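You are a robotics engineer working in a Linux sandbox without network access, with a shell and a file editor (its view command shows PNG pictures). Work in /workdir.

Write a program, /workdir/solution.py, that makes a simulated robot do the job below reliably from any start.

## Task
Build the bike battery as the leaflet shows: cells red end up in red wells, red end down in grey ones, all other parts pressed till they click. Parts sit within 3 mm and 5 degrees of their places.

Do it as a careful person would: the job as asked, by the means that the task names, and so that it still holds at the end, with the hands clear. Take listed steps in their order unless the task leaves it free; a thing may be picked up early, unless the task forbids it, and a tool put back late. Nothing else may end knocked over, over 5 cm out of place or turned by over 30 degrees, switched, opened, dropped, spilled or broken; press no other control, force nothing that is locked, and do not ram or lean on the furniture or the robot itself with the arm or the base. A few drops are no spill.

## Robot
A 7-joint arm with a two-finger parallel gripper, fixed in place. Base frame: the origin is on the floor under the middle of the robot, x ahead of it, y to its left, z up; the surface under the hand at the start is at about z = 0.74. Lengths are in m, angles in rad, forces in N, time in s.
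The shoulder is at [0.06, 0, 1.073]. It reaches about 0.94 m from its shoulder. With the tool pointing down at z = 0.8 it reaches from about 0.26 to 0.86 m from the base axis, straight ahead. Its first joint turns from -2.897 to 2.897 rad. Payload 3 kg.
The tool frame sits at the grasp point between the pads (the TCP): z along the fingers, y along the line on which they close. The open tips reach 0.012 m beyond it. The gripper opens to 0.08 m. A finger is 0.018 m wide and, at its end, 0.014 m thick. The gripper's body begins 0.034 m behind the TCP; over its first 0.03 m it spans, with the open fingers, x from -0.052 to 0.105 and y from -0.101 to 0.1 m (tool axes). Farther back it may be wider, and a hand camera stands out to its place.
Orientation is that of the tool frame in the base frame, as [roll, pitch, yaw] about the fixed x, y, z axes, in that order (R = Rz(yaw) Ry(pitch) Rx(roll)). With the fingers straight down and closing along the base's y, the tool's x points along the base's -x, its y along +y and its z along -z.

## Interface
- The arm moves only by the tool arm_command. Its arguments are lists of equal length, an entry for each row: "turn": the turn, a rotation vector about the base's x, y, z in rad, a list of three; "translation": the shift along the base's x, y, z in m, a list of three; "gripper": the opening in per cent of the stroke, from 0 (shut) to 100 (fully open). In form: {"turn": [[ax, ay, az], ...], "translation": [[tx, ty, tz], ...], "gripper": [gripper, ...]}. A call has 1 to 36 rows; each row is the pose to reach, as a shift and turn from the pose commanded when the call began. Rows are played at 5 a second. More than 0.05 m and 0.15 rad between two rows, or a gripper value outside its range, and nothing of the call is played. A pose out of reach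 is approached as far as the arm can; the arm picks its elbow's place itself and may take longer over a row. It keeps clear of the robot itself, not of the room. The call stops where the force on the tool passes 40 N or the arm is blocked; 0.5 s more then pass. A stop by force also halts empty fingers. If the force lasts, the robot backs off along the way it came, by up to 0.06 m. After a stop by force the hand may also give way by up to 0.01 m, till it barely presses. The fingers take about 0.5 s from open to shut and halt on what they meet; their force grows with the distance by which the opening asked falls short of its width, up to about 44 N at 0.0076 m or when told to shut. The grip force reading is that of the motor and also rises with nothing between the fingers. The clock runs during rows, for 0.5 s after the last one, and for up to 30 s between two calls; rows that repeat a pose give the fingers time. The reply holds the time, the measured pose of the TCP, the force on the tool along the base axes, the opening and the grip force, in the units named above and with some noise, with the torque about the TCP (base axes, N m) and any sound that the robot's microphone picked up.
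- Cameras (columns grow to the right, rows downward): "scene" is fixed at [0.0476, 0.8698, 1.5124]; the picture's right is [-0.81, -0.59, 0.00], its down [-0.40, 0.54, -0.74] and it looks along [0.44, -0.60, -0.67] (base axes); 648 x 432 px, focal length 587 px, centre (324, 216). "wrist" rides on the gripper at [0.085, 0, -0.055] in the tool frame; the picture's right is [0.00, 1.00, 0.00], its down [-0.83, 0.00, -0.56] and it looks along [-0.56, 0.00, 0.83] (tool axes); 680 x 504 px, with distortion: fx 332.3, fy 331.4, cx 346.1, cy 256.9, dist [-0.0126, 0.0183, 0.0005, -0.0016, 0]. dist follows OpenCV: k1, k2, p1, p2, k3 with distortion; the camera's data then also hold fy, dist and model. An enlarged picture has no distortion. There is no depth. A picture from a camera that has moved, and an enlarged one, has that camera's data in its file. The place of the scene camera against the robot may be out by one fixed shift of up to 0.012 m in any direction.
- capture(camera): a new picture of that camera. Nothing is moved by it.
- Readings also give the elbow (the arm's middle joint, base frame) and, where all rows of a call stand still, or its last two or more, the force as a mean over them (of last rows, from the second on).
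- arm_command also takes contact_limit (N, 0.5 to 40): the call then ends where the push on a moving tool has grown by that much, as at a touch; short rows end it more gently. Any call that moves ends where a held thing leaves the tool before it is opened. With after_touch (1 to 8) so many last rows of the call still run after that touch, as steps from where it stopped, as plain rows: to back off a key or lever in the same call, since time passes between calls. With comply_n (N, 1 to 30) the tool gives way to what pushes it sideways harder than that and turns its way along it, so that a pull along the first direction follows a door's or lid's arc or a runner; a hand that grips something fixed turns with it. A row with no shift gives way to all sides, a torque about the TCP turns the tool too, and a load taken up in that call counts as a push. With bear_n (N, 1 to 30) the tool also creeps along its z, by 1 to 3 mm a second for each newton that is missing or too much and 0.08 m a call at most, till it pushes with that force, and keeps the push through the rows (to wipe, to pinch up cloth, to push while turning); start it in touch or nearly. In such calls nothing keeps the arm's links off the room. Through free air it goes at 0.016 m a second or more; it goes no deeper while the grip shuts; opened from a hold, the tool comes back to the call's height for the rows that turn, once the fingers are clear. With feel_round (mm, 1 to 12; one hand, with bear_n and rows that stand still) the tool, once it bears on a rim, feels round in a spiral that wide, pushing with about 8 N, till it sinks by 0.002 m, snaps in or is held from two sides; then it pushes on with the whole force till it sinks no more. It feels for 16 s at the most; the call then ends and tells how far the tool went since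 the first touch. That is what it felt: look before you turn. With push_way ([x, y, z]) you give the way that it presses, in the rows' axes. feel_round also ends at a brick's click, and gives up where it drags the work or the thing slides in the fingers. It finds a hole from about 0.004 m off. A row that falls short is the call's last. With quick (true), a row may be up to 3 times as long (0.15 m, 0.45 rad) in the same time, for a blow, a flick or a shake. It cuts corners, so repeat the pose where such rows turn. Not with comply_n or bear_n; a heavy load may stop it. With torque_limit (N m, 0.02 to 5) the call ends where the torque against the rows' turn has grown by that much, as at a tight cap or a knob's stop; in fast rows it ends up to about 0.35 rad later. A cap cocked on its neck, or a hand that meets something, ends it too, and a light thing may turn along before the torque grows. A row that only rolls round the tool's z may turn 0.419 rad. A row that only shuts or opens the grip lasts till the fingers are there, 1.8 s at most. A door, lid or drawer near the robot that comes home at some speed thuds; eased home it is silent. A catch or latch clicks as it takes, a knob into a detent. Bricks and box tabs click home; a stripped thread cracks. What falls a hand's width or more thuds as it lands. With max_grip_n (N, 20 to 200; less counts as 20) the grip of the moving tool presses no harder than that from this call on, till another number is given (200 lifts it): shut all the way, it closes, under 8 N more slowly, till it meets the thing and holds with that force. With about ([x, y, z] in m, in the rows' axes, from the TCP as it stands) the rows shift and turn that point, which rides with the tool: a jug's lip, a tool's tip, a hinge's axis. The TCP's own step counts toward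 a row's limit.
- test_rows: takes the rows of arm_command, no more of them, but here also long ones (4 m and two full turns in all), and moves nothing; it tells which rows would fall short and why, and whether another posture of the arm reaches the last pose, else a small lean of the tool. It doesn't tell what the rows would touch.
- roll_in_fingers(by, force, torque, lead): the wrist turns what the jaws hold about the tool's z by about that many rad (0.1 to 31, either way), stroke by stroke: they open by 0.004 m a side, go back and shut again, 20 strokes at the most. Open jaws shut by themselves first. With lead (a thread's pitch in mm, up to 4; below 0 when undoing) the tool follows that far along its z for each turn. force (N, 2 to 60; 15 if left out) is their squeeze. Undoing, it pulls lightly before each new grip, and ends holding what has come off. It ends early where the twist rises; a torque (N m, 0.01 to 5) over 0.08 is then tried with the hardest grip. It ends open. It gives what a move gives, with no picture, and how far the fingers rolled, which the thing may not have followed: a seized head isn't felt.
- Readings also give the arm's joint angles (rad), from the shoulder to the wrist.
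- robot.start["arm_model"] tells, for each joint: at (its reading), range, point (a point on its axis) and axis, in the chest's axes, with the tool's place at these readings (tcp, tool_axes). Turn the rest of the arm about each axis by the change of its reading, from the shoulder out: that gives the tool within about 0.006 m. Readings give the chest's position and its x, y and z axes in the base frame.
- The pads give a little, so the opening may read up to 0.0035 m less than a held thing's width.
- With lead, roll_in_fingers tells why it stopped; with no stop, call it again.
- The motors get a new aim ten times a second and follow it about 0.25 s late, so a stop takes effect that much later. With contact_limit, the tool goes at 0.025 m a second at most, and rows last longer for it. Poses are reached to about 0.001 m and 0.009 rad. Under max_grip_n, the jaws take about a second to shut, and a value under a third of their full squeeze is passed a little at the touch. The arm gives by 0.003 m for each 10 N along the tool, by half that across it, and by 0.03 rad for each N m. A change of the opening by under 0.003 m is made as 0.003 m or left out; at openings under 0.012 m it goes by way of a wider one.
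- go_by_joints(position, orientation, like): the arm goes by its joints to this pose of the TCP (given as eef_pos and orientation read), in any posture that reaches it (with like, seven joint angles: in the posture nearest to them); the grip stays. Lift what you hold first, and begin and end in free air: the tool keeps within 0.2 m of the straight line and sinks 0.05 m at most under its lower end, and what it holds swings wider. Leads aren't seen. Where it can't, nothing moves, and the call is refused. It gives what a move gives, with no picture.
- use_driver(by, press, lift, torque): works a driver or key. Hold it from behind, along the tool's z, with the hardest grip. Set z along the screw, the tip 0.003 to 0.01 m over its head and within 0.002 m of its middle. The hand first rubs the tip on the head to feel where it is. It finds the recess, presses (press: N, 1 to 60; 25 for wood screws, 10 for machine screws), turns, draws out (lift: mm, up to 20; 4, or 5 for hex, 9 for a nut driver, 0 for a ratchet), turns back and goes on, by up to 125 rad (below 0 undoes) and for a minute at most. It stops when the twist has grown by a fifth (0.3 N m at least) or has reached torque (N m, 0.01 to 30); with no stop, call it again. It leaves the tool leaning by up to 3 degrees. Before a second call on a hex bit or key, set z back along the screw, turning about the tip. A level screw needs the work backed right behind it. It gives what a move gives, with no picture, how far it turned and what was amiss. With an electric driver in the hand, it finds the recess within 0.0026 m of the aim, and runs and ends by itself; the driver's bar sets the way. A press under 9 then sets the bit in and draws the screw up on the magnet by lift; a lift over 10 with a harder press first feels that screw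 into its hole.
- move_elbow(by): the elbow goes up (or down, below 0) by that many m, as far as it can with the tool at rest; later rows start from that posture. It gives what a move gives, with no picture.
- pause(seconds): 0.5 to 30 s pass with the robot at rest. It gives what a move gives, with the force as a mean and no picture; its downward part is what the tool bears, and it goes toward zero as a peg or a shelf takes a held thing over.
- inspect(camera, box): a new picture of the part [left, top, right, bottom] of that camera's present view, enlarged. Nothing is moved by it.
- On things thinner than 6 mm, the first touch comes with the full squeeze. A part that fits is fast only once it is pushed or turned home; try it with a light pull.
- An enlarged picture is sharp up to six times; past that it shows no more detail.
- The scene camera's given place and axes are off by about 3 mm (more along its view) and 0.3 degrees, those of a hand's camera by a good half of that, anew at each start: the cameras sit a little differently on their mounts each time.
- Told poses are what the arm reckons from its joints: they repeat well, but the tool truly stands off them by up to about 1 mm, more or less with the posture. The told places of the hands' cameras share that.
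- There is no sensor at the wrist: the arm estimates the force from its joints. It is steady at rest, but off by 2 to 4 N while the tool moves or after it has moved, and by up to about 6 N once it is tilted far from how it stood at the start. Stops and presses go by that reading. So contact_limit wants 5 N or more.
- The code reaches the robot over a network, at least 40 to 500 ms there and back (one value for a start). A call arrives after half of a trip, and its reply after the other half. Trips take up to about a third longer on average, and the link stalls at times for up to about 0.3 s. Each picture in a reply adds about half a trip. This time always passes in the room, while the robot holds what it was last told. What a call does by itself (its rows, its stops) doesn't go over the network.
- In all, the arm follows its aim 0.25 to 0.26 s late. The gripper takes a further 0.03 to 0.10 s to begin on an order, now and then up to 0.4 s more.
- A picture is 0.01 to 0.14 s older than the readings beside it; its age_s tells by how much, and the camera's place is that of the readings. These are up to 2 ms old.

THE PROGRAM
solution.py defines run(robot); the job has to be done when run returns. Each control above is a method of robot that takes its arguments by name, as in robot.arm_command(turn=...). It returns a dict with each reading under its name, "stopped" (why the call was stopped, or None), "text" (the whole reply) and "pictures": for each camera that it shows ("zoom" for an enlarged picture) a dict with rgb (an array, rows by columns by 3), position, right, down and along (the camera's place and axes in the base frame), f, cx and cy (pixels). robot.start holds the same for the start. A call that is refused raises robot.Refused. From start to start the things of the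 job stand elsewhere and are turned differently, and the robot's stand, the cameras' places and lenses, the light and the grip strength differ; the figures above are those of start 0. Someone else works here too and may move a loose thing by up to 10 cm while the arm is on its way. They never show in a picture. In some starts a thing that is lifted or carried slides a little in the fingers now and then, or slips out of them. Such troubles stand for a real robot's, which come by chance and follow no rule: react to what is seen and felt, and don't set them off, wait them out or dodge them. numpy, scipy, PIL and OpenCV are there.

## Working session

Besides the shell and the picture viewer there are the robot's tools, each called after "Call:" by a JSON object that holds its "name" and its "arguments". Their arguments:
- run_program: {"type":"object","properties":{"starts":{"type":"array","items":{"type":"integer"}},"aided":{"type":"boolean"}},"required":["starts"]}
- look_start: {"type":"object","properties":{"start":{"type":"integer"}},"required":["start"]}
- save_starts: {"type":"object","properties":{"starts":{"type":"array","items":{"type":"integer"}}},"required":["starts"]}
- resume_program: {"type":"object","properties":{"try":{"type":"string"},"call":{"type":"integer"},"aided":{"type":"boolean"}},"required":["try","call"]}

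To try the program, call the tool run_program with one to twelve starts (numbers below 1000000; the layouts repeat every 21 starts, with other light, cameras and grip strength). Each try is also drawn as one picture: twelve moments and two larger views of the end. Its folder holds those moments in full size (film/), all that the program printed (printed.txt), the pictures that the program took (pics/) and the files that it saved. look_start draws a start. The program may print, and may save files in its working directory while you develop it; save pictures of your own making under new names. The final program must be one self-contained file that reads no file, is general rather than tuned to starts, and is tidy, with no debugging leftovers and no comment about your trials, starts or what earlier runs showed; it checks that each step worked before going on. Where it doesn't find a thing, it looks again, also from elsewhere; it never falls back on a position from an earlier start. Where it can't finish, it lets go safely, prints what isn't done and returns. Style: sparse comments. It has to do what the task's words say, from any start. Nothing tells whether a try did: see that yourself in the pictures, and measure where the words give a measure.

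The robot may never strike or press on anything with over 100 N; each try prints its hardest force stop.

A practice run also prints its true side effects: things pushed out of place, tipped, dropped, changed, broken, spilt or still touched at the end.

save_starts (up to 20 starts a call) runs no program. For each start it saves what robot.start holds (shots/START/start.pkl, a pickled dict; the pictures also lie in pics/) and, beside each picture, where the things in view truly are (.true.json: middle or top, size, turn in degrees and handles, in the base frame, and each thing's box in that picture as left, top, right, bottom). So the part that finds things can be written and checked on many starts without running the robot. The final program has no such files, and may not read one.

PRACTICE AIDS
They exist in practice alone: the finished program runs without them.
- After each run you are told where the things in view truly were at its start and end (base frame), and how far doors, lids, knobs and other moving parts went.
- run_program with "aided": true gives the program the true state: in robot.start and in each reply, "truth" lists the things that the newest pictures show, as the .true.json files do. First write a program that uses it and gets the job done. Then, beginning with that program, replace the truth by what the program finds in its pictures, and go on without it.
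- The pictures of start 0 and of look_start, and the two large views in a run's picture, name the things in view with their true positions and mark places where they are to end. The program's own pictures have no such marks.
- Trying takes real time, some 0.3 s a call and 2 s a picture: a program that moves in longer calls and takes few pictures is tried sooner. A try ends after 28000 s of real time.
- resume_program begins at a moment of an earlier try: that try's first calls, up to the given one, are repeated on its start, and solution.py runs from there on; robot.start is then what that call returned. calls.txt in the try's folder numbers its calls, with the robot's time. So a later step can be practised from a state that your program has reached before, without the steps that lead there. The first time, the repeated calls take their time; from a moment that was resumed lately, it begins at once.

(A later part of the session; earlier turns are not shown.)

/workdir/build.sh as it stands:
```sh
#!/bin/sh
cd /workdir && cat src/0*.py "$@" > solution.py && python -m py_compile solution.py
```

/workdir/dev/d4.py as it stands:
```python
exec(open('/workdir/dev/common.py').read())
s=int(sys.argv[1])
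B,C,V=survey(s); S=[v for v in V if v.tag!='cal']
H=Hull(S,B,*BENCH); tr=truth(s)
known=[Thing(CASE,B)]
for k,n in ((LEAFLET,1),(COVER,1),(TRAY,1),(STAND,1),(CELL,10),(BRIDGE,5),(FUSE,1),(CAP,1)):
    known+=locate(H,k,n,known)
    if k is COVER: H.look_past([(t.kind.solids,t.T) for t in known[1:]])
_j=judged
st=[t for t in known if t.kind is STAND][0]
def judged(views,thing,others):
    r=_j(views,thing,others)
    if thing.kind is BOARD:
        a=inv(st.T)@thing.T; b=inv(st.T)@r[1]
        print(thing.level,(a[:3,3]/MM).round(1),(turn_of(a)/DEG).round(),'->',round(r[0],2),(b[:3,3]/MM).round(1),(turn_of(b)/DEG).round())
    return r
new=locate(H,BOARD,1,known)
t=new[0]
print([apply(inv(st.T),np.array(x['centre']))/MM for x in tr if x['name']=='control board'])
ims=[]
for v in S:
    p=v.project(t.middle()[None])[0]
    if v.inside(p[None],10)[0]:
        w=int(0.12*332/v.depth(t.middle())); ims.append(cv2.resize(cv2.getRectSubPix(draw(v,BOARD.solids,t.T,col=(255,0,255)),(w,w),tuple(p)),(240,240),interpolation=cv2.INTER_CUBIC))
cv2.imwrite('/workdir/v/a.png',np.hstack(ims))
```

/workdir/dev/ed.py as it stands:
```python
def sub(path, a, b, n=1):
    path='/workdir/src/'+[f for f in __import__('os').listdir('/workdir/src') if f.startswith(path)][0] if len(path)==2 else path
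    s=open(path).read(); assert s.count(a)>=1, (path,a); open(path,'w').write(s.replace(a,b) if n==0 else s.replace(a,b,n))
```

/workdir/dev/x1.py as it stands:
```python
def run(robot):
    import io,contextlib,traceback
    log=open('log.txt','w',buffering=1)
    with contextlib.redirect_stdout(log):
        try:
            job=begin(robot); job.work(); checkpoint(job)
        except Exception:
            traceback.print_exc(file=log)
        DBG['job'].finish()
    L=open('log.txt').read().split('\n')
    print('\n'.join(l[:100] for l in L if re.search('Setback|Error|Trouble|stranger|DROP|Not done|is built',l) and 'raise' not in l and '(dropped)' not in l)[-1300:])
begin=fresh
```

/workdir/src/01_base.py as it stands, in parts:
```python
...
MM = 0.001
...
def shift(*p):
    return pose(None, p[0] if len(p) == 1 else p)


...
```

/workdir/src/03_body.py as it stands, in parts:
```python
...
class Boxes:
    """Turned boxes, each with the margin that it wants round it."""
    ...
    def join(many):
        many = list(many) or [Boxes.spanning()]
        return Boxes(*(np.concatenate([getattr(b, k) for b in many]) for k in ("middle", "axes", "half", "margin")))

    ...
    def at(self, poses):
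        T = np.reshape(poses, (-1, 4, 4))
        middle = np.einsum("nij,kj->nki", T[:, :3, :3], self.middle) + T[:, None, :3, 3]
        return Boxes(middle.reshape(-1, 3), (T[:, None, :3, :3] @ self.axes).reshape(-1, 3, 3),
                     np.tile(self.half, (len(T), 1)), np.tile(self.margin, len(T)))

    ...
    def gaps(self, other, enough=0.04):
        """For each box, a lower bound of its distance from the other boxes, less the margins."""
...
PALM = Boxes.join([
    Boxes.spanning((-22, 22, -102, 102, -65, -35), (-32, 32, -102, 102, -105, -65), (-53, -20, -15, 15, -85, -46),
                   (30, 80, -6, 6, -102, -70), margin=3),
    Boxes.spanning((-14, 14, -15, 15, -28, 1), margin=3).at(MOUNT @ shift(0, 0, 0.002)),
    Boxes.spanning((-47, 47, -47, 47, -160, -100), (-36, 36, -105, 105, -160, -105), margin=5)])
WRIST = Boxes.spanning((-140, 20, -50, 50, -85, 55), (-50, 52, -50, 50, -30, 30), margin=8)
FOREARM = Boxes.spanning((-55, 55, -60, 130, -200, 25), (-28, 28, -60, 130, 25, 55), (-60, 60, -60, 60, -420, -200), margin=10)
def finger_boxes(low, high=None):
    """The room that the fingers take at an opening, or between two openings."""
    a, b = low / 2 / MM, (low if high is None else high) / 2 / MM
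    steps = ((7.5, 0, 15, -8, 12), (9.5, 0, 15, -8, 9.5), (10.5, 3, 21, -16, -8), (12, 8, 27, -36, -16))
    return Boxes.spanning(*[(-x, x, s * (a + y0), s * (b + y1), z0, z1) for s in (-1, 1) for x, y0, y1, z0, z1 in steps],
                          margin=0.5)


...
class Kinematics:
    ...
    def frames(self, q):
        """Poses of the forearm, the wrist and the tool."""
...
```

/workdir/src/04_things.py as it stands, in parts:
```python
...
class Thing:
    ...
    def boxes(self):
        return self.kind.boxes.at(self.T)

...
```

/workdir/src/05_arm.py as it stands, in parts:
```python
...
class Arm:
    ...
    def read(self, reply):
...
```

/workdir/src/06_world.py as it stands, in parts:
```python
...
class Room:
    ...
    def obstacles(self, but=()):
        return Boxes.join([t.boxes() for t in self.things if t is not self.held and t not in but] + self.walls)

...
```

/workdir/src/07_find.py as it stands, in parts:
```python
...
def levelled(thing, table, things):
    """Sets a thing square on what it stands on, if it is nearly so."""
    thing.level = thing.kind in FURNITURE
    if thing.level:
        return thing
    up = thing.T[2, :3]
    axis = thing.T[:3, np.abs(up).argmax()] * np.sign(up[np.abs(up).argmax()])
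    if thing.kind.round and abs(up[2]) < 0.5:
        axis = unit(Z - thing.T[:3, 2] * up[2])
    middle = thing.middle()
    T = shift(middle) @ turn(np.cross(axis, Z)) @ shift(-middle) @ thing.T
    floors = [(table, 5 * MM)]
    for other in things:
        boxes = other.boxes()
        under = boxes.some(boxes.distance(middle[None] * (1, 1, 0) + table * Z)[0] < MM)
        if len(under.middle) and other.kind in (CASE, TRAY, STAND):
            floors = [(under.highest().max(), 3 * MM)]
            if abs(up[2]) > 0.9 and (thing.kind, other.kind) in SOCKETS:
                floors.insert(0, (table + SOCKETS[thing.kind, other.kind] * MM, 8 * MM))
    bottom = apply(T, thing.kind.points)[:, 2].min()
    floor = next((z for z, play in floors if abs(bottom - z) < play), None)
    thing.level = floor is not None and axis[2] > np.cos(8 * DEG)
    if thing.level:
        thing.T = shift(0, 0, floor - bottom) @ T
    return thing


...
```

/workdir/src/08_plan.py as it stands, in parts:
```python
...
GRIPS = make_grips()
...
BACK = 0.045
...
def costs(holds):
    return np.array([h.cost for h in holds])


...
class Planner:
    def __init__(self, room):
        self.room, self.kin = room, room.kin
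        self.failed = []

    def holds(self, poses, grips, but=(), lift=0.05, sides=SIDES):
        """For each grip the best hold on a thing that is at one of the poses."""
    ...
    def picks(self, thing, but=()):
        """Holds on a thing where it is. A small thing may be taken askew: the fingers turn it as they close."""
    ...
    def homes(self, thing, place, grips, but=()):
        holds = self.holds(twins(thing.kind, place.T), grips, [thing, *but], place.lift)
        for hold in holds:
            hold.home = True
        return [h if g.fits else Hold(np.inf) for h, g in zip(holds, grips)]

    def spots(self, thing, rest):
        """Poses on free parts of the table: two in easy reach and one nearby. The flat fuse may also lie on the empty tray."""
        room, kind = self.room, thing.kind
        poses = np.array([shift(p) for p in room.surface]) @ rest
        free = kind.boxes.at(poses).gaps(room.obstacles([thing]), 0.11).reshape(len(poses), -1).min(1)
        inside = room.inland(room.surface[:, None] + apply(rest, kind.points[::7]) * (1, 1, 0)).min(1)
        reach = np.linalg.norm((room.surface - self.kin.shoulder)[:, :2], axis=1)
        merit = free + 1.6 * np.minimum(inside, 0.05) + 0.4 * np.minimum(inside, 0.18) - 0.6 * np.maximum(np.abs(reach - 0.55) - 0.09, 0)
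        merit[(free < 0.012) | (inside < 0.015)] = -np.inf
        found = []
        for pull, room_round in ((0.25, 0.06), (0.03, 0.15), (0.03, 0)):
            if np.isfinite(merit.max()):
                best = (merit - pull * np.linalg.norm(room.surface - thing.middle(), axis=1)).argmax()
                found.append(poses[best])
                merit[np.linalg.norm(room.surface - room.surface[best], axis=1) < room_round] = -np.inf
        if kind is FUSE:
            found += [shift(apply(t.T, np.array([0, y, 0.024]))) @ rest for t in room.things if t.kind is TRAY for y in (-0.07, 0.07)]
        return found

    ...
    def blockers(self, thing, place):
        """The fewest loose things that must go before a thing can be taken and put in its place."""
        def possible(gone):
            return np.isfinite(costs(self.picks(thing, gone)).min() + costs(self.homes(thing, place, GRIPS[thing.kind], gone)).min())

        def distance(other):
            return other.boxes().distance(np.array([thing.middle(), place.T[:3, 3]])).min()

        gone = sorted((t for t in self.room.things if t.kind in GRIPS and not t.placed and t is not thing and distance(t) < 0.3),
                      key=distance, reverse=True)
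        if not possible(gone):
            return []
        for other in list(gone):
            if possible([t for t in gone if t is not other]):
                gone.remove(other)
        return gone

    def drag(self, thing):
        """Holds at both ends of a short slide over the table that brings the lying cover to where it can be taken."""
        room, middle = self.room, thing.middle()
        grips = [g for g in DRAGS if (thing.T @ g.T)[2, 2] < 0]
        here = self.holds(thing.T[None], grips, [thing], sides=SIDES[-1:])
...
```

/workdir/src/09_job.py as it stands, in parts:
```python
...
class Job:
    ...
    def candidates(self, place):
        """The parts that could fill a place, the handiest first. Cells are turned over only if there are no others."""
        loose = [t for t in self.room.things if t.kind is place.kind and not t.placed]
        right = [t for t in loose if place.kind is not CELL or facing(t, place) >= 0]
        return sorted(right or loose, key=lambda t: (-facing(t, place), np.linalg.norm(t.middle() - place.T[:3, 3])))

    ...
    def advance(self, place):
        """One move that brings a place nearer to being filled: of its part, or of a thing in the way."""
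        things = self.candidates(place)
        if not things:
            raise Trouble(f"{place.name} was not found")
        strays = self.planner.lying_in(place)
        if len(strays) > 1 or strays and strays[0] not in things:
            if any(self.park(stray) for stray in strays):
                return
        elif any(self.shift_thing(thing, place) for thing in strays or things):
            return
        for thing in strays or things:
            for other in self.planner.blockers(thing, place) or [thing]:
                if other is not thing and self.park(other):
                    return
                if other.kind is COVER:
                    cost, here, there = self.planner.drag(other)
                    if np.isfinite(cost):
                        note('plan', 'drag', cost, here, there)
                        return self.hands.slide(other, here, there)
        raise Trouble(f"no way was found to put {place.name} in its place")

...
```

View /workdir/v/a.png

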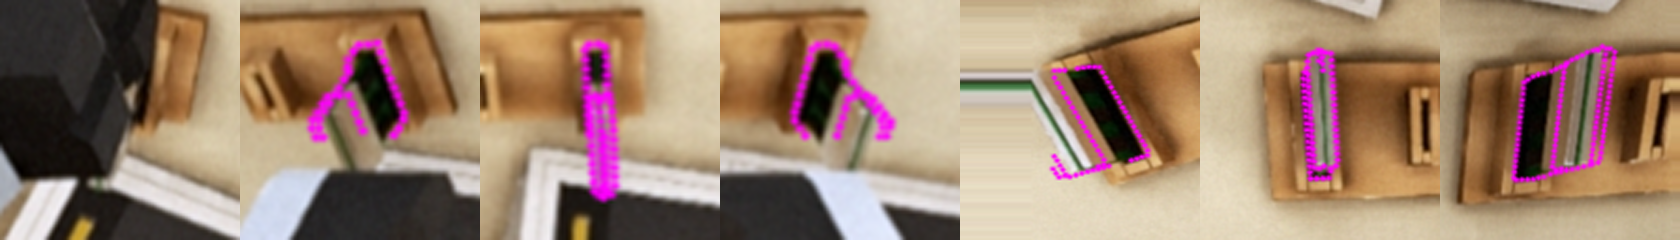

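```bash
cd /workdir && export OMP_NUM_THREADS=1 OPENBLAS_NUM_THREADS=1 && cat dev/ed.py && python - <<'E'
exec(open('/workdir/dev/ed.py').read())
sub('07','SOCKETS[thing.kind, other.kind] * MM, 8 * MM))','SOCKETS[thing.kind, other.kind] * MM, 11 * MM))')
E
python dev/d4.py 10 | head -8; cat dev/p6.py dev/p9.py dev/p1.py
```

```text
def sub(path, a, b, n=1):
    path='/workdir/src/'+[f for f in __import__('os').listdir('/workdir/src') if f.startswith(path)][0] if len(path)==2 else path
    s=open(path).read(); assert s.count(a)>=1, (path,a); open(path,'w').write(s.replace(a,b) if n==0 else s.replace(a,b,n))
True [31.5  0.   8. ] [0. 0. 0.] -> 0.33 [31.9 -0.   8. ] [ 0.  0. -0.]
True [28.5  0.8  8. ] [0. 0. 1.] -> 0.45 [28.3  0.3  8. ] [0. 0. 1.]
True [28.5  0.8  8. ] [  -0.   -0. -179.] -> 0.45 [28.3  0.3  8. ] [  -0.   -0. -179.]
True [28.3  0.3  8. ] [0. 0. 1.] -> 0.45 [28.3  0.3  8. ] [0. 0. 1.]
True [28.3  0.3  8. ] [ 0.  0. 91.] -> 0.12 [27.1  0.6  8. ] [ 0.  0. 88.]
True [28.3  0.3  8. ] [  -0.   -0. -179.] -> 0.45 [28.3  0.3  8. ] [  -0.   -0. -179.]
True [28.3  0.3  8. ] [  0.   0. -89.] -> 0.11 [27.1  0.6  8. ] [ -0.  -0. -92.]
False [ 790.7 -136.    12. ] [  -0.   -0. -172.] -> 0.12 [ 797.  -135.8    9.2] [   6.    6. -179.]
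exec(open('/workdir/dev/end.py').read().split("if __name__")[0])
def sim(job,limit=12):
    B=job.eyes.case
    def shift_thing(thing,place,park=False):
        cost,here,there=job.planner.move(thing,place,park=park)
        if not np.isfinite(cost): return False
        note('plan',thing.kind.name+('/park' if park else ''),cost,here,there)
        thing.T=there.fall@there.T; print("      tipped",round(apart(there.fall,np.eye(4))[1]/DEG)) if there.fall[2,2]<0.99 else 0; thing.level=True
        if there.home: place.fill(thing)
        else: print('      ->',apply(inv(B),thing.middle())/MM,thing.T[2,:3])
        return True
    job.shift_thing=shift_thing
    job.hands.slide=lambda t,h,th:setattr(t,'T',th.T)
    for p in job.places:
        for _ in range(limit):
            if p.thing: break
            job.advance(p)
if __name__=='__main__':
  print({k.name:len(g) for k,g in GRIPS.items()})
  for a in sys.argv[1:]:
    run,*n=a.split(':'); run=run.replace('.','_start'); n=int(n[0]) if n else lastck(run); job=load(run,n)
    V=views_of(run,job,n-24,n)[-8:]; job.eyes.tour=lambda o=0:[]; job.eyes.survey(V); t0=time.time()
    try: sim(job)
    except Trouble as e: print('TROUBLE',e)
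    print(a,f'{time.time()-t0:.0f}s')
exec(open('/workdir/dev/p6.py').read().split("if __name__=='__main__':\n  print")[0])
# every rest of every small kind, lying on a free spot, with the job at that part's step
run=sys.argv[1]; cks=sorted(int(re.findall(r'ck(\d+)',f)[0]) for f in glob.glob(f'/workdir/runs/{run}/ck*.pkl'))
for name in sys.argv[2:]:
    kind=[k for n,k in KINDS.items() if name in n][0]
    for c in cks:
        job=load(run,c); todo=[p for p in job.places if p.thing is None]
        if todo and todo[0].kind is kind and sum(p.kind is kind for p in todo)==1: break
    for i,rest in enumerate(kind.rests):
        if kind is BRIDGE and i>3 or kind is FUSE and i>2 or kind is BOARD and i>3: continue
        job=load(run,c); pl=[p for p in job.places if p.thing is None][0]; job.places=[pl]
        t=[t for t in job.room.things if t.kind is kind and not t.placed][0]
        t.T=job.planner.spots(t,turn(Z*(i+1)*1.3)@rest)[-1 if kind is not FUSE else 2]; t.level=True
        print('==',kind.name,rest[2,:3]); t0=time.time()
        try: sim(job,6)
        except Trouble as e: print('TROUBLE',e)
        print(f'   {time.time()-t0:.0f}s',flush=True)
exec(open('/workdir/dev/common.py').read())
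class FakeArm:
    def __init__(s,st): s.kin=Kinematics(st); s.width=s.opening=0.08
def mkroom(s):
    B,C,things,mask,origin=world(s)
    room=Room(FakeArm(pickle.load(open(f'/workdir/shots/{s}/start.pkl','rb'))))
    room.table=B[2,3]; room.things=things
    ij=cv2.convexHull(np.argwhere(mask)[:,::-1].astype(np.int32))[:,0]
    room.set_top(apply(origin,np.c_[ij*0.003,0*ij[:,0]]))
    room.walls=[Boxes.spanning((530,700,-900,900,-100,1200),margin=10).at(B)]
    return B,room
def desc(h):
    z=h.tool[:3,2]; return f't{np.degrees(np.arccos(-z[2])):.0f}o{(h.opening-h.grip.width)/2/MM:.0f}'
def say(m,t): return f'({m[0]:.1f} w{m[1].grip.width/MM:.0f} {desc(m[1])}>{desc(m[2])}'+(' askew' if not t.kind.round and apart(m[1].T,t.T)[1]%np.pi>0.1 and apart(m[1].T,t.T)[1]<3 else '')+(' tray' if not m[2].home and t.kind is FUSE and m[2].T[2,3]>0.76 else '')+')'
if __name__=='__main__':
  for s in map(int,sys.argv[1:]):
    B,room=mkroom(s); P=Planner(room); t0=time.time(); line=f'{s}:'; PL=[places(B)]; worst=0
    for place in sum(PL,[]):
        kind=place.kind; G=place.T
        ts=[t for t in room.things if t.kind is kind and not t.placed]
        ts.sort(key=lambda t:(-round(t.T[2,2]*G[2,2]) if kind is CELL else 0,np.linalg.norm(t.middle()-P.kin.shoulder)))
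        t=ts[0]; line+=' '+kind.name[-3:]
        for hop in range(7):
            t1=time.time(); m=P.move(t,place); u=t
            if not np.isfinite(m[0]):
                bl=P.blockers(t,place)
                if bl:
                    u=bl[0]; line+=f'<{len(bl)}{u.kind.name}'; m=P.move(u,[p for p in sum(PL,[]) if p.kind is u.kind][0],park=True)
                if not np.isfinite(m[0]) and u.kind is COVER:
                    m=P.drag(u); line+='DRAG'
                    if m[1]: line+=f'{apply(inv(B),apply(m[2].T,COVER.middle))-apply(inv(B),u.middle())}{apart(m[1].T,m[2].T)[1]/DEG:.0f}'
                if not np.isfinite(m[0]): line+='!FAIL'; break
            worst=max(worst,time.time()-t1)
            if kind in(CELL,BRIDGE) and m[0]<2.5: line+=f'{m[0]:.1f}'
            else: line+=say(m,u)
            u.T=m[2].T
            if m[2].home: break
        t.T=G; t.placed=True
    print(line.replace(' ell',' ').replace(' dge',' b'),f'{time.time()-t0:.0f}s {worst:.0f}s',flush=True)
```

```bash
cd /workdir && export OMP_NUM_THREADS=1 OPENBLAS_NUM_THREADS=1 && python dev/d3.py 10 && (python dev/p1.py 0 1 2 3 4 5 6 7 8 9 > /tmp/a.txt 2>&1 & python dev/p1.py 10 11 12 13 14 15 16 17 18 19 > /tmp/b.txt 2>&1; wait); cat /tmp/a.txt /tmp/b.txt | sed -E 's/ b?[0-9]\.[0-9]//g'
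```

```text
10 | flet 0.82 | over 0.86 x | tray 0.40 | tand 0.54 | cell 0.52 e0.8 | idge 0.93 e0.9 | fuse 0.94 x |  cap 0.93 z | oard 0.45>0.15 e0.2 38s
Still running in the background as job /tmp/bash_jobs.1000/5d9294cc398e (pid 28205).
```

```bash
cat /tmp/bash_jobs.1000/5d9294cc398e/stdout
```

```text
10 | flet 0.82 | over 0.86 x | tray 0.40 | tand 0.54 | cell 0.52 e0.8 | idge 0.93 e0.9 | fuse 0.94 x |  cap 0.93 z | oard 0.45>0.15 e0.2 38s
0: ard(2.3 w50 t0o8>t0o8) use(1.9 w29 t23o8>t67o8) cap(1.2 w20 t23o8>t23o8) verDRAG[-0.02 -0.01  0.  ]20(5.1 w34 t20o2>t20o2)(4.8 w70 t45o5>t45o5)(0.0 w12 t0o8>t0o8) 79s 35s
1: b(2.9 w12 t15o8>t15o8 askew) ard(2.3 w50 t0o8>t0o8) use(1.9 w29 t23o8>t67o8) cap(1.2 w20 t23o8>t23o8) ver(10.9 w3 t35o8>t35o8)(4.9 w70 t15o5>t75o5)(0.0 w12 t0o8>t0o8) 49s 10s
2: ard(2.3 w50 t0o8>t0o8) use(2.9 w29 t15o8>t75o8) cap(1.2 w20 t23o8>t23o8) ver(5.6 w70 t15o5>t75o5)(0.0 w12 t0o8>t0o8) 39s 12s
3: ard(2.3 w50 t0o8>t0o8) use(1.9 w29 t23o8>t67o8) cap(1.2 w20 t23o8>t23o8) ver(0.0 w12 t0o8>t0o8) 26s 2s
4: ard(2.3 w50 t0o8>t0o8) use(7.5 w34 t0o8>t0o8)(1.9 w29 t23o8>t67o8) cap(1.2 w20 t23o8>t23o8) ver(4.6 w70 t30o5>t60o5)(0.0 w12 t0o8>t0o8) 57s 17s
5: b(3.3 w12 t30o8>t30o8 askew) ard(2.3 w50 t0o8>t0o8) use(1.9 w29 t23o8>t67o8) cap(1.2 w20 t23o8>t23o8) ver(12.4 w3 t35o8>t35o8)(5.5 w70 t45o5>t45o5)(1.1 w12 t15o8>t15o8) 54s 13s
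6: ard(2.3 w50 t0o8>t0o8) use(8.1 w29 t0o8>t0o8 tray)(2.9 w29 t40o8>t50o8) cap(1.2 w20 t23o8>t23o8) ver(10.0 w3 t35o8>t35o8)(4.6 w70 t30o5>t60o5)(0.0 w12 t0o8>t0o8) 62s 17s
7: ard(2.3 w50 t0o8>t0o8) use(3.8 w29 t30o8>t60o8) cap<1cover(6.1 w70 t15o5>t75o5)(1.2 w20 t23o8>t23o8) ver(0.0 w12 t0o8>t0o8) 44s 18s
8: (2.5 w18 t15o8>t75o8) ard(2.3 w50 t0o8>t0o8) use(2.4 w29 t23o8>t67o8) cap<1cover(5.7 w70 t15o5>t75o5)(2.2 w20 t23o8>t23o8) ver(0.1 w12 t0o8>t0o8) 44s 18s
9: ard(2.3 w50 t0o8>t0o8) use(3.5 w29 t15o8>t75o8) cap<1cover(5.8 w70 t15o5>t75o5)(1.7 w20 t23o8>t23o8) ver(0.0 w12 t0o8>t0o8) 41s 16s
10: ard(2.5 w50 t15o8>t15o8) use(1.9 w29 t23o8>t67o8) cap(1.2 w20 t23o8>t23o8) ver(4.8 w70 t15o5>t75o5)(0.1 w12 t0o8>t0o8) 42s 13s
11: b(4.8 w18 t15o8>t15o8)0.0 ard(2.3 w50 t0o8>t0o8) use(2.6 w29 t30o8>t60o8) cap(1.3 w20 t23o8>t23o8) ver(11.1 w3 t35o8>t35o8)(4.6 w70 t60o5>t30o5)(0.0 w12 t0o8>t0o8) 82s 29s
12: ard(2.3 w50 t0o8>t0o8) use(3.4 w29 t40o8>t50o8) cap(1.2 w20 t23o8>t23o8) ver(10.3 w3 t35o8>t35o8)(4.6 w70 t45o5>t45o5)(0.0 w12 t0o8>t0o8) 48s 10s
13: ard(2.3 w50 t0o8>t0o8) use(2.3 w29 t23o8>t67o8) cap(1.2 w20 t23o8>t23o8) ver(4.7 w70 t15o5>t75o5)(0.0 w12 t0o8>t0o8) 36s 11s
14: b(4.6 w18 t15o8>t15o8)0.0 ard(2.3 w50 t0o8>t0o8) use(8.2 w34 t0o8>t0o8)(1.9 w29 t23o8>t67o8) cap(1.6 w20 t23o8>t23o8) verDRAG[1 -0.01  0.  ]0(5.2 w34 t0o2>t0o2)(11.5 w3 t35o8>t35o8)(4.6 w70 t60o5>t30o5)(0.0 w12 t0o8>t0o8) 109s 25s
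15: ard(2.3 w50 t0o8>t0o8) use(1.9 w29 t23o8>t67o8) cap(1.2 w20 t23o8>t23o8) verDRAG[-0.02 -0.01  0.  ]20(6.7 w34 t40o2>t40o2)(12.2 w3 t35o8>t35o8)(4.5 w70 t30o5>t60o5)(0.0 w12 t0o8>t0o8) 66s 13s
16: ard(2.3 w50 t0o8>t0o8) use(8.2 w34 t23o8>t23o8)(2.4 w29 t45o8>t45o8) cap(1.2 w20 t23o8>t23o8) ver(11.0 w3 t35o8>t35o8)(5.7 w70 t15o5>t75o5)(1.1 w12 t15o8>t15o8) 66s 17s
17: (2.6 w18 t6o8>t60o8) <1cover(7.5 w70 t15o5>t75o5)2.2 b(2.8 w12 t15o8>t15o8 askew) b(3.6 w12 t30o8>t30o8 askew) ard(2.3 w50 t0o8>t0o8) use(2.2 w29 t45o8>t45o8) cap(1.4 w20 t23o8>t23o8) ver(0.0 w12 t0o8>t0o8) 41s 16s
18: ard(2.3 w50 t0o8>t0o8) use(2.7 w29 t23o8>t67o8) cap(1.2 w20 t23o8>t23o8) ver(10.6 w3 t35o8>t35o8)(5.0 w70 t15o5>t75o5)(0.0 w12 t0o8>t0o8) 43s 9s
19: ard(2.4 w50 t15o8>t15o8) use(2.0 w29 t23o8>t67o8) cap(1.2 w20 t23o8>t23o8) verDRAG[-0.02 1  0.  ]0(5.3 w34 t20o2>t20o2)(10.6 w3 t35o8>t35o8)(4.8 w70 t15o5>t75o5)(0.0 w12 t0o8>t0o8) 76s 28s
```

```bash
cd /workdir && ./build.sh dev/x_dbg.py dev/x1.py
```

```text
(no output)
```

Call:
{"name": "run_program", "arguments": {"starts": [18,19,21,24,25,27]}}

```text
start 18: the program ran to its end; ended at 812 s after 570 calls; force stops 0; side effects: none; picture: runs/022_start18/film.png
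truly, at the start (base frame, m): battery cell middle [0.483, 0.552, 0.772], turned 83.0 degrees; battery cell middle [0.613, 0.53, 0.772], turned 132.0 degrees; battery cell middle [0.559, 0.417, 0.776], turned -18.0 degrees; battery cell middle [0.607, 0.415, 0.776], turned 19.0 degrees; battery cell middle [0.486, 0.328, 0.772], turned -23.0 degrees; battery cell middle [0.605, 0.367, 0.776], turned 93.0 degrees; battery cell middle [0.555, 0.321, 0.776], turned 130.0 degrees; battery cell middle [0.603, 0.319, 0.776], turned 167.0 degrees; battery cell middle [0.431, 0.066, 0.772], turned -164.0 degrees; battery cell middle [0.602, 0.271, 0.776], turned -119.0 degrees; cell bridge middle [0.545, -0.339, 0.751], turned -77.0 degrees; cell bridge middle [0.543, -0.149, 0.751], turned 33.0 degrees; cell bridge middle [0.467, -0.024, 0.751], turned 163.0 degrees; cell bridge middle [0.756, -0.002, 0.751], turned -66.0 degrees; cell bridge middle [0.794, -0.131, 0.751], turned 12.0 degrees; control board middle [0.693, -0.14, 0.776], turned -110.0 degrees
truly, at the end (base frame, m): plug-in fuse middle [0.589, -0.023, 0.773], turned -90.0 degrees; socket cap middle [0.59, 0.183, 0.763], turned 42.0 degrees; battery hood middle [0.59, 0.08, 0.808], turned 90.0 degrees; battery base middle [0.59, 0.08, 0.762], turned -90.0 degrees; parts holder middle [0.683, -0.169, 0.751], turned -110.0 degrees; cell holder middle [0.581, 0.368, 0.752], turned -92.0 degrees; leaflet middle [0.964, 0.075, 0.873], turned -100.0 degrees
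Setback: the fuse is not where it was.
The battery is built.

start 19: the program ran to its end; ended at 896 s after 559 calls; force stops 0; side effects: none; picture: runs/022_start19/film.png
truly, at the start (base frame, m): battery cell middle [0.33, 0.406, 0.772], turned 43.0 degrees; battery cell middle [0.474, 0.607, 0.772], turned 52.0 degrees; battery cell middle [0.476, 0.478, 0.776], turned -16.0 degrees; battery cell middle [0.524, 0.478, 0.776], turned 21.0 degrees; battery cell middle [0.357, 0.317, 0.772], turned 54.0 degrees; battery cell middle [0.524, 0.43, 0.776], turned 95.0 degrees; battery cell middle [0.476, 0.382, 0.776], turned 132.0 degrees; battery cell middle [0.578, 0.345, 0.772], turned -77.0 degrees; battery cell middle [0.476, 0.334, 0.776], turned -154.0 degrees; battery cell middle [0.524, 0.334, 0.776], turned -117.0 degrees; cell bridge middle [0.47, -0.345, 0.751], turned -150.0 degrees; cell bridge middle [0.481, -0.124, 0.751], turned 161.0 degrees; cell bridge middle [0.681, -0.091, 0.751], turned -127.0 degrees; cell bridge middle [0.588, -0.133, 0.751], turned 50.0 degrees; cell bridge middle [0.394, -0.262, 0.751], turned 156.0 degrees; control board middle [0.693, 0.05, 0.776], turned -120.0 degrees
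truly, at the end (base frame, m): socket cap middle [0.49, 0.233, 0.763], turned 11.0 degrees; battery hood middle [0.49, 0.13, 0.808], turned -90.0 degrees; battery base middle [0.49, 0.13, 0.762], turned -90.0 degrees; parts holder middle [0.678, 0.024, 0.751], turned -120.0 degrees; cell holder middle [0.5, 0.43, 0.752], turned -90.0 degrees; leaflet middle [0.854, 0.161, 0.873], turned -92.0 degrees
Setback: the bridge slipped out of the fingers.
The battery is built.

start 21: the program ran to its end; ended at 955 s after 612 calls; force stops 0; side effects: none; picture: runs/022_start21/film.png
truly, at the start (base frame, m): battery cell middle [0.434, 0.574, 0.772], turned -21.0 degrees; battery cell middle [0.591, 0.678, 0.772], turned 74.0 degrees; battery cell middle [0.516, 0.519, 0.776], turned -13.0 degrees; battery cell middle [0.564, 0.521, 0.776], turned 24.0 degrees; battery cell middle [0.374, 0.441, 0.772], turned 147.0 degrees; battery cell middle [0.566, 0.473, 0.776], turned 98.0 degrees; battery cell middle [0.52, 0.423, 0.776], turned 135.0 degrees; battery cell middle [0.568, 0.425, 0.776], turned 172.0 degrees; battery cell middle [0.38, 0.275, 0.772], turned -13.0 degrees; battery cell middle [0.57, 0.377, 0.776], turned -114.0 degrees; cell bridge middle [0.686, 0.22, 0.751], turned -91.0 degrees; cell bridge middle [0.675, 0.146, 0.751], turned -58.0 degrees; cell bridge middle [0.481, -0.027, 0.751], turned -49.0 degrees; cell bridge middle [0.668, 0.059, 0.751], turned 161.0 degrees; cell bridge middle [0.632, -0.29, 0.751], turned -87.0 degrees; control board middle [0.683, -0.045, 0.776], turned -101.0 degrees
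truly, at the end (base frame, m): plug-in fuse middle [0.54, 0.076, 0.772], turned -90.0 degrees; socket cap middle [0.539, 0.282, 0.763], turned 31.0 degrees; battery hood middle [0.54, 0.179, 0.808], turned -90.0 degrees; battery base middle [0.54, 0.179, 0.762], turned -90.0 degrees; cell holder middle [0.542, 0.472, 0.752], turned -87.0 degrees; leaflet middle [0.878, 0.151, 0.873], turned -95.0 degrees
Setback: the arm was stopped on its way (stopped in row 5: the held thing left the tool; the command
Setback: the cover is not where it was.
The battery is built.

start 24: the program ran to its end; ended at 1527 s after 827 calls; force stops 0; side effects: none; picture: runs/022_start24/film.png
truly, at the start (base frame, m): battery cell middle [0.444, 0.502, 0.772], turned -29.0 degrees; battery cell middle [0.558, 0.621, 0.772], turned 89.0 degrees; battery cell middle [0.564, 0.49, 0.776], turned -12.0 degrees; battery cell middle [0.612, 0.493, 0.776], turned 25.0 degrees; battery cell middle [0.482, 0.39, 0.772], turned 35.0 degrees; battery cell middle [0.615, 0.446, 0.776], turned 99.0 degrees; battery cell middle [0.571, 0.394, 0.776], turned 136.0 degrees; battery cell middle [0.789, 0.401, 0.772], turned -151.0 degrees; battery cell middle [0.447, 0.159, 0.772], turned -86.0 degrees; battery cell middle [0.622, 0.35, 0.776], turned -113.0 degrees; cell bridge middle [0.716, 0.098, 0.751], turned -164.0 degrees; cell bridge middle [0.692, -0.229, 0.751], turned 17.0 degrees; cell bridge middle [0.695, -0.319, 0.751], turned 21.0 degrees; cell bridge middle [0.76, -0.219, 0.751], turned 140.0 degrees; cell bridge middle [0.54, -0.172, 0.751], turned 107.0 degrees; control board middle [0.691, -0.046, 0.776], turned -65.0 degrees
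truly, at the end (base frame, m): battery cell middle [0.571, 0.143, 0.786], turned 63.0 degrees; battery cell middle [0.608, 0.168, 0.786], turned -99.0 degrees; battery cell middle [0.571, 0.169, 0.786], turned -83.0 degrees; battery cell middle [0.609, 0.195, 0.786], turned 19.0 degrees; battery cell middle [0.608, 0.117, 0.786], turned -142.0 degrees; battery cell middle [0.571, 0.117, 0.786], turned 159.0 degrees; battery cell middle [0.571, 0.195, 0.786], turned 157.0 degrees; battery cell middle [0.571, 0.09, 0.786], turned -153.0 degrees; battery cell middle [0.609, 0.091, 0.786], turned -171.0 degrees; cell bridge middle [0.589, 0.091, 0.825], turned 90.0 degrees; cell bridge middle [0.589, 0.143, 0.825], turned 90.0 degrees; cell bridge middle [0.589, 0.195, 0.825], turned 90.0 degrees; cell bridge middle [0.589, 0.169, 0.825], turned 90.0 degrees; cell bridge middle [0.589, 0.117, 0.825], turned 90.0 degrees; control board middle [0.589, 0.064, 0.782], turned 90.0 degrees; plug-in fuse middle [0.589, 0.028, 0.773], turned -91.0 degrees
<run_path>.Trouble: the socket cap could not be put in its place
Not done: the socket cap; the cover.

start 25: the program ran to its end; ended at 871 s after 529 calls; force stops 0; side effects: none; picture: runs/022_start25/film.png
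truly, at the start (base frame, m): battery cell middle [0.439, 0.616, 0.772], turned -25.0 degrees; battery cell middle [0.692, 0.632, 0.772], turned 51.0 degrees; battery cell middle [0.439, 0.511, 0.776], turned -48.0 degrees; battery cell middle [0.48, 0.485, 0.776], turned -11.0 degrees; battery cell middle [0.414, 0.47, 0.776], turned 26.0 degrees; battery cell middle [0.454, 0.444, 0.776], turned 63.0 degrees; battery cell middle [0.388, 0.43, 0.776], turned 100.0 degrees; battery cell middle [0.428, 0.404, 0.776], turned 137.0 degrees; battery cell middle [0.367, 0.242, 0.772], turned 119.0 degrees; battery cell middle [0.403, 0.363, 0.776], turned -149.0 degrees; cell bridge middle [0.371, -0.276, 0.751], turned 140.0 degrees; cell bridge middle [0.361, 0.077, 0.751], turned 119.0 degrees; cell bridge middle [0.45, -0.112, 0.751], turned 130.0 degrees; cell bridge middle [0.676, -0.242, 0.751], turned 21.0 degrees; cell bridge middle [0.403, -0.014, 0.751], turned 98.0 degrees; control board middle [0.592, -0.025, 0.776], turned -54.0 degrees
truly, at the end (base frame, m): plug-in fuse middle [0.49, 0.076, 0.772], turned -89.0 degrees; socket cap middle [0.489, 0.282, 0.763], turned 128.0 degrees; battery hood middle [0.49, 0.179, 0.808], turned 90.0 degrees; battery base middle [0.49, 0.179, 0.762], turned -90.0 degrees; parts holder middle [0.61, -0.049, 0.751], turned -54.0 degrees; cell holder middle [0.434, 0.457, 0.752], turned -122.0 degrees; leaflet middle [0.85, 0.167, 0.873], turned -96.0 degrees
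The battery is built.

start 27: the program ran to its end; ended at 1254 s after 694 calls; force stops 0; side effects: none; picture: runs/022_start27/film.png
truly, at the start (base frame, m): battery cell middle [0.219, 0.691, 0.772], turned -112.0 degrees; battery cell middle [0.389, 0.709, 0.772], turned 59.0 degrees; battery cell middle [0.273, 0.564, 0.776], turned 25.0 degrees; battery cell middle [0.309, 0.595, 0.776], turned 62.0 degrees; battery cell middle [0.235, 0.397, 0.772], turned 51.0 degrees; battery cell middle [0.34, 0.559, 0.776], turned 136.0 degrees; battery cell middle [0.336, 0.492, 0.776], turned 173.0 degrees; battery cell middle [0.372, 0.523, 0.776], turned -150.0 degrees; battery cell middle [0.405, 0.274, 0.772], turned 10.0 degrees; battery cell middle [0.404, 0.487, 0.776], turned -76.0 degrees; cell bridge middle [0.879, 0.096, 0.751], turned -134.0 degrees; cell bridge middle [0.691, 0.404, 0.751], turned 94.0 degrees; cell bridge middle [0.73, -0.094, 0.751], turned -10.0 degrees; cell bridge middle [0.819, -0.008, 0.751], turned 50.0 degrees; cell bridge middle [0.786, 0.294, 0.751], turned 153.0 degrees; control board middle [0.686, 0.164, 0.776], turned -33.0 degrees
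truly, at the end (base frame, m): plug-in fuse middle [0.61, 0.224, 0.772], turned -45.0 degrees; socket cap middle [0.464, 0.37, 0.763], turned 171.0 degrees; battery hood middle [0.537, 0.297, 0.808], turned -45.0 degrees; battery base middle [0.537, 0.297, 0.762], turned -45.0 degrees; parts holder middle [0.711, 0.148, 0.751], turned -33.0 degrees; cell holder middle [0.323, 0.543, 0.752], turned -49.0 degrees; leaflet middle [0.767, 0.576, 0.873], turned -46.0 degrees
Setback: the arm was stopped on its way (stopped in row 4: the held thing left the tool; the command
Setback: the arm was stopped on its way (stopped in row 5: the held thing left the tool; the command
The battery is built.
```

```bash
cd /workdir && grep -n "PLAN\|Setback\|hole" runs/022_start24/log.txt | tail -48 | cut -c1-170
```

```text
8:[42] t=70 PLAN a cell, red end up 0.0 w18 t0o8>t0o8 home=True from [-142.4    17.11   32.5 ]
19:[63] t=128 PLAN a cell, red end up 0.0 w18 t0o8>t0o8 home=True from [-107.21  247.72   32.5 ]
30:[85] t=160 PLAN a cell, red end up 0.0 w18 t0o8>t0o8 home=True from [-145.51  359.89   32.5 ]
44:[108] t=198 PLAN a cell, red end up 0.2 w18 t10o8>t10o8 home=True from [-31.08 478.81  32.5 ]
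61:[137] t=246 PLAN the cover 3.2 w12 t0o8>t0o8 home=False from [122.22 245.42   0.  ]
72:[155] t=292 PLAN a cell, red end up 2.5 w18 t38o8>t38o8 home=True from [199.14 258.62  32.5 ]
86:[177] t=323 PLAN a cell, red end down 1.2 w18 t0o8>t0o3 home=True from [ 32.85 207.57  36.5 ]
100:[201] t=356 PLAN a cell, red end down 1.2 w18 t0o8>t0o3 home=True from [-18.49 252.17  36.5 ]
111:[221] t=384 PLAN a cell, red end down 1.2 w18 t0o8>t0o3 home=True from [ 26.15 303.24  36.5 ]
125:[243] t=418 PLAN a cell, red end down 1.2 w18 t0o8>t0o3 home=True from [-25.15 347.67  36.5 ]
139:[267] t=451 PLAN a cell, red end down 1.2 w18 t0o8>t0o3 home=True from [ 22.83 351.04  36.5 ]
150:[288] t=480 PLAN a bridge 0.0 w12 t0o8>t0o8 home=True from [126.52 -44.9    0.  ]
166:[312] t=515 PLAN a bridge 0.0 w12 t0o8>t0o8 home=True from [ -50.07 -313.92    0.  ]
181:[336] t=548 PLAN a bridge 0.0 w12 t0o8>t0o8 home=True from [ 102.17 -371.06    0.  ]
204:[368] t=590 PLAN a bridge 0.0 w12 t0o8>t0o8 home=True from [ 170.65 -361.42    0.  ]
221:[393] t=625 PLAN a bridge 0.0 w12 t0o8>t0o8 home=True from [ 105.38 -461.61    0.  ]
239:[419] t=663 PLAN the control board 2.3 w50 t0o8>t0o8 home=True from [ 101.35 -188.52    8.  ]
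257:[446] t=704 PLAN the fuse 1.9 w29 t23o8>t67o8 home=True from [ -95.96 -218.69    4.5 ]
276:[474] t=761 PLAN the cover 3.0 w12 t0o8>t0o8 home=False from [167.95 162.94   0.  ]
287:[495] t=809 PLAN the cover 3.0 w12 t0o8>t0o8 home=False from [167.81 163.67   0.  ]
295:[512] t=844 PLAN the cover 3.0 w12 t0o8>t0o8 home=False from [167.73 163.5    0.  ]
309:[537] t=897 PLAN the cover 3.0 w12 t0o8>t0o8 home=False from [168.09 162.44   0.  ]
317:[552] t=930 PLAN the cover 3.0 w12 t0o8>t0o8 home=False from [167.96 162.47   0.  ]
325:[569] t=964 PLAN the cover 3.0 w12 t0o8>t0o8 home=False from [168.06 162.38   0.  ]
333:[586] t=998 PLAN the cover 3.0 w12 t0o8>t0o8 home=False from [168.19 162.57   0.  ]
341:[602] t=1032 PLAN the cover 3.0 w12 t0o8>t0o8 home=False from [167.52 162.9    0.  ]
349:[619] t=1068 PLAN the cover 3.0 w12 t0o8>t0o8 home=False from [167.92 162.63   0.  ]
357:[636] t=1102 PLAN the cover 3.0 w12 t0o8>t0o8 home=False from [168.01 162.26   0.  ]
365:[653] t=1137 PLAN the cover 3.0 w12 t0o8>t0o8 home=False from [167.68 162.35   0.  ]
373:[670] t=1172 PLAN the cover 3.0 w12 t0o8>t0o8 home=False from [167.24 162.61   0.  ]
384:[688] t=1208 PLAN the cover 3.0 w12 t0o8>t0o8 home=False from [168.   162.87   0.  ]
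392:[705] t=1244 PLAN the cover 3.0 w12 t0o8>t0o8 home=False from [168.28 163.21   0.  ]
400:[722] t=1279 PLAN the cover 3.0 w12 t0o8>t0o8 home=False from [168.35 163.25   0.  ]
414:[747] t=1332 PLAN the cover 3.0 w12 t0o8>t0o8 home=False from [168.21 162.94   0.  ]
422:[762] t=1365 PLAN the cover 3.0 w12 t0o8>t0o8 home=False from [167.94 162.39   0.  ]
430:[777] t=1398 PLAN the cover 3.0 w12 t0o8>t0o8 home=False from [167.83 162.58   0.  ]
438:[792] t=1431 PLAN the cover 3.0 w12 t0o8>t0o8 home=False from [167.4  163.04   0.  ]
444:[803] t=1457 PLAN again 3.0 w12 t0o8>t0o8 home=False from [167.6 162.7   0. ]
447:[809] t=1476 PLAN the cover 3.0 w12 t0o8>t0o8 home=False from [168.12 163.38   0.  ]
453:[820] t=1504 PLAN again 2.8 w12 t0o8>t0o8 home=False from [167.6 162.7   0. ]
```

View /workdir/runs/022_start24/film.png

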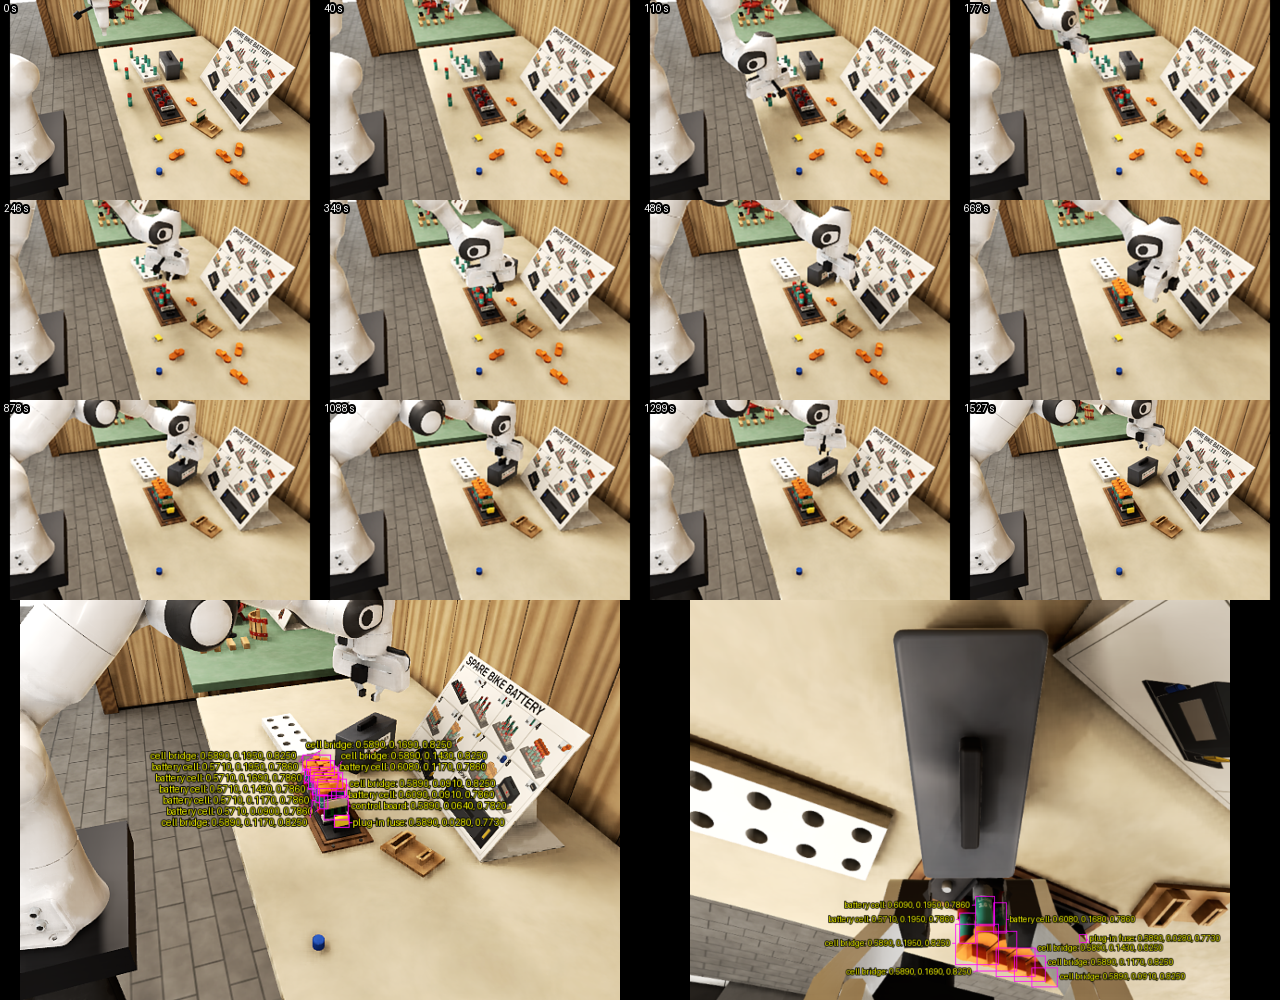

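```bash
cd /workdir && export OMP_NUM_THREADS=1 OPENBLAS_NUM_THREADS=1 && python - <<'E'
exec(open('/workdir/dev/ed.py').read())
sub('08','''        self.failed = []
''','''        self.failed = []
        self.reserved = []
''')
sub('08','''        free = kind.boxes.at(poses).gaps(room.obstacles([thing]), 0.11).reshape(len(poses), -1).min(1)
''','''        taken = Boxes.join([room.obstacles([thing])] + self.reserved)
        free = kind.boxes.at(poses).gaps(taken, 0.11).reshape(len(poses), -1).min(1)
''')
sub('08','''        """The fewest loose things that must go before a thing can be taken and put in its place."""
        def possible(gone):
            return np.isfinite(costs(self.picks(thing, gone)).min() + costs(self.homes(thing, place, GRIPS[thing.kind], gone)).min())
''','''        """The fewest loose things that must go before a thing can be put in its place. Reserves the room that this takes."""
        def easiest(gone):
            return [min(holds, key=lambda h: h.cost) for holds in (self.picks(thing, gone), self.homes(thing, place, GRIPS[thing.kind], gone))]

        def possible(gone):
            return np.isfinite(costs(easiest(gone)).sum())
''')
sub('08','''                gone.remove(other)
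        return gone
''','''                gone.remove(other)
        for hold in easiest(gone) if gone else ():
            forearm, wrist, tool = self.kin.frames(hold.q)[:, 0]
            hand = Boxes.join([PALM, finger_boxes(hold.grip.width, hold.opening)])
            self.reserved += [FOREARM.at(forearm), WRIST.at(wrist), hand.at([tool, tool @ shift(0, 0, -BACK), shift(0, 0, place.lift) @ tool])]
        return gone
''')
sub('09','''        things = self.candidates(place)
        if not things:
''','''        things, self.planner.reserved = self.candidates(place), []
        if not things:
''')
E
cat dev/off.py dev/end.py; ls runs/022_start24 | grep ck | tr '\n' ' '
```

```text
import glob,sys
for f in sorted(glob.glob('/workdir/src/0*.py'))+['/workdir/dev/x_dbg.py']: exec(compile(open(f).read(),f,'exec'))
sys.path.insert(0,'/workdir/dev'); from tile import tile
class NoRobot: start=None; Refused=Exception
def load(run,n): return restore(NoRobot(),f'/workdir/runs/{run}/ck{n}.pkl')
exec(open('/workdir/dev/off.py').read())
import os,json
def lastck(run): return max(int(re.findall(r'ck(\d+)',f)[0]) for f in glob.glob(f'/workdir/runs/{run}/ck*.pkl'))
def views_of(run,job,lo,hi):
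    V=[]
    for f in sorted(glob.glob(f'/workdir/runs/{run}/pics/*_wrist.json')):
        n=int(os.path.basename(f).split('_')[0])
        if lo<=n<=hi:
            d=json.load(open(f)); d['rgb']=cv2.imread(f[:-4]+'png')[...,::-1]; v=View(d,job.arm.gains); v.width=0.08; v.n=n; V.append(job.arm.corrected(v))
    return V
def crops(S,p,r,things=(),n=6,size=260):
    row=[]
    for v in S:
        u=v.project(p[None])[0]
        if v.inside(u,0) and not covered(v,p[None])[0]:
            im=(v.rgb[...,::-1]*255).astype(np.uint8); w=int(2*r*v.f[0]/v.depth(p)); k=size/w
            im=cv2.warpAffine(im,np.array([[k,0,size/2-k*u[0]],[0,k,size/2-k*u[1]]]),(size,size),flags=cv2.INTER_CUBIC)
            for t in things:
                pts,_,_=outline(v,t.kind.solids,t.T,(),3)
                for q in v.project(apply(t.T,pts)): cv2.circle(im,tuple(np.int32((q-u)*k+size/2)),1,(255,0,255),-1)
            row.append(im)
    return (row+[np.zeros((size,size,3),np.uint8)]*n)[:n]
if __name__=='__main__':
    ims=[]
    for a in sys.argv[1:]:
        run,kind,*n=a.split(':'); run=run.replace('.','_start'); n=int(n[0]) if n else lastck(run); job=load(run,n)
        V=views_of(run,job,n-22,n)
        for t in job.room.things:
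            if kind in t.kind.name and t.kind in GRIPS and not t.placed:
                print(run,n,t.kind.name,apply(inv(job.eyes.case),t.middle())/MM,t.T[2,:3],t.level); ims+=crops(V,t.middle(),0.08,[t])
    tile(ims,6,size=(260,260))
ck108.pkl ck137.pkl ck155.pkl ck177.pkl ck201.pkl ck221.pkl ck243.pkl ck267.pkl ck288.pkl ck312.pkl ck336.pkl ck368.pkl ck393.pkl ck419.pkl ck42.pkl ck446.pkl ck474.pkl ck495.pkl ck512.pkl ck537.pkl ck552.pkl ck569.pkl ck586.pkl ck602.pkl ck619.pkl ck63.pkl ck636.pkl ck653.pkl ck670.pkl ck688.pkl ck705.pkl ck722.pkl ck747.pkl ck762.pkl ck777.pkl ck792.pkl ck809.pkl ck85.pkl 
```

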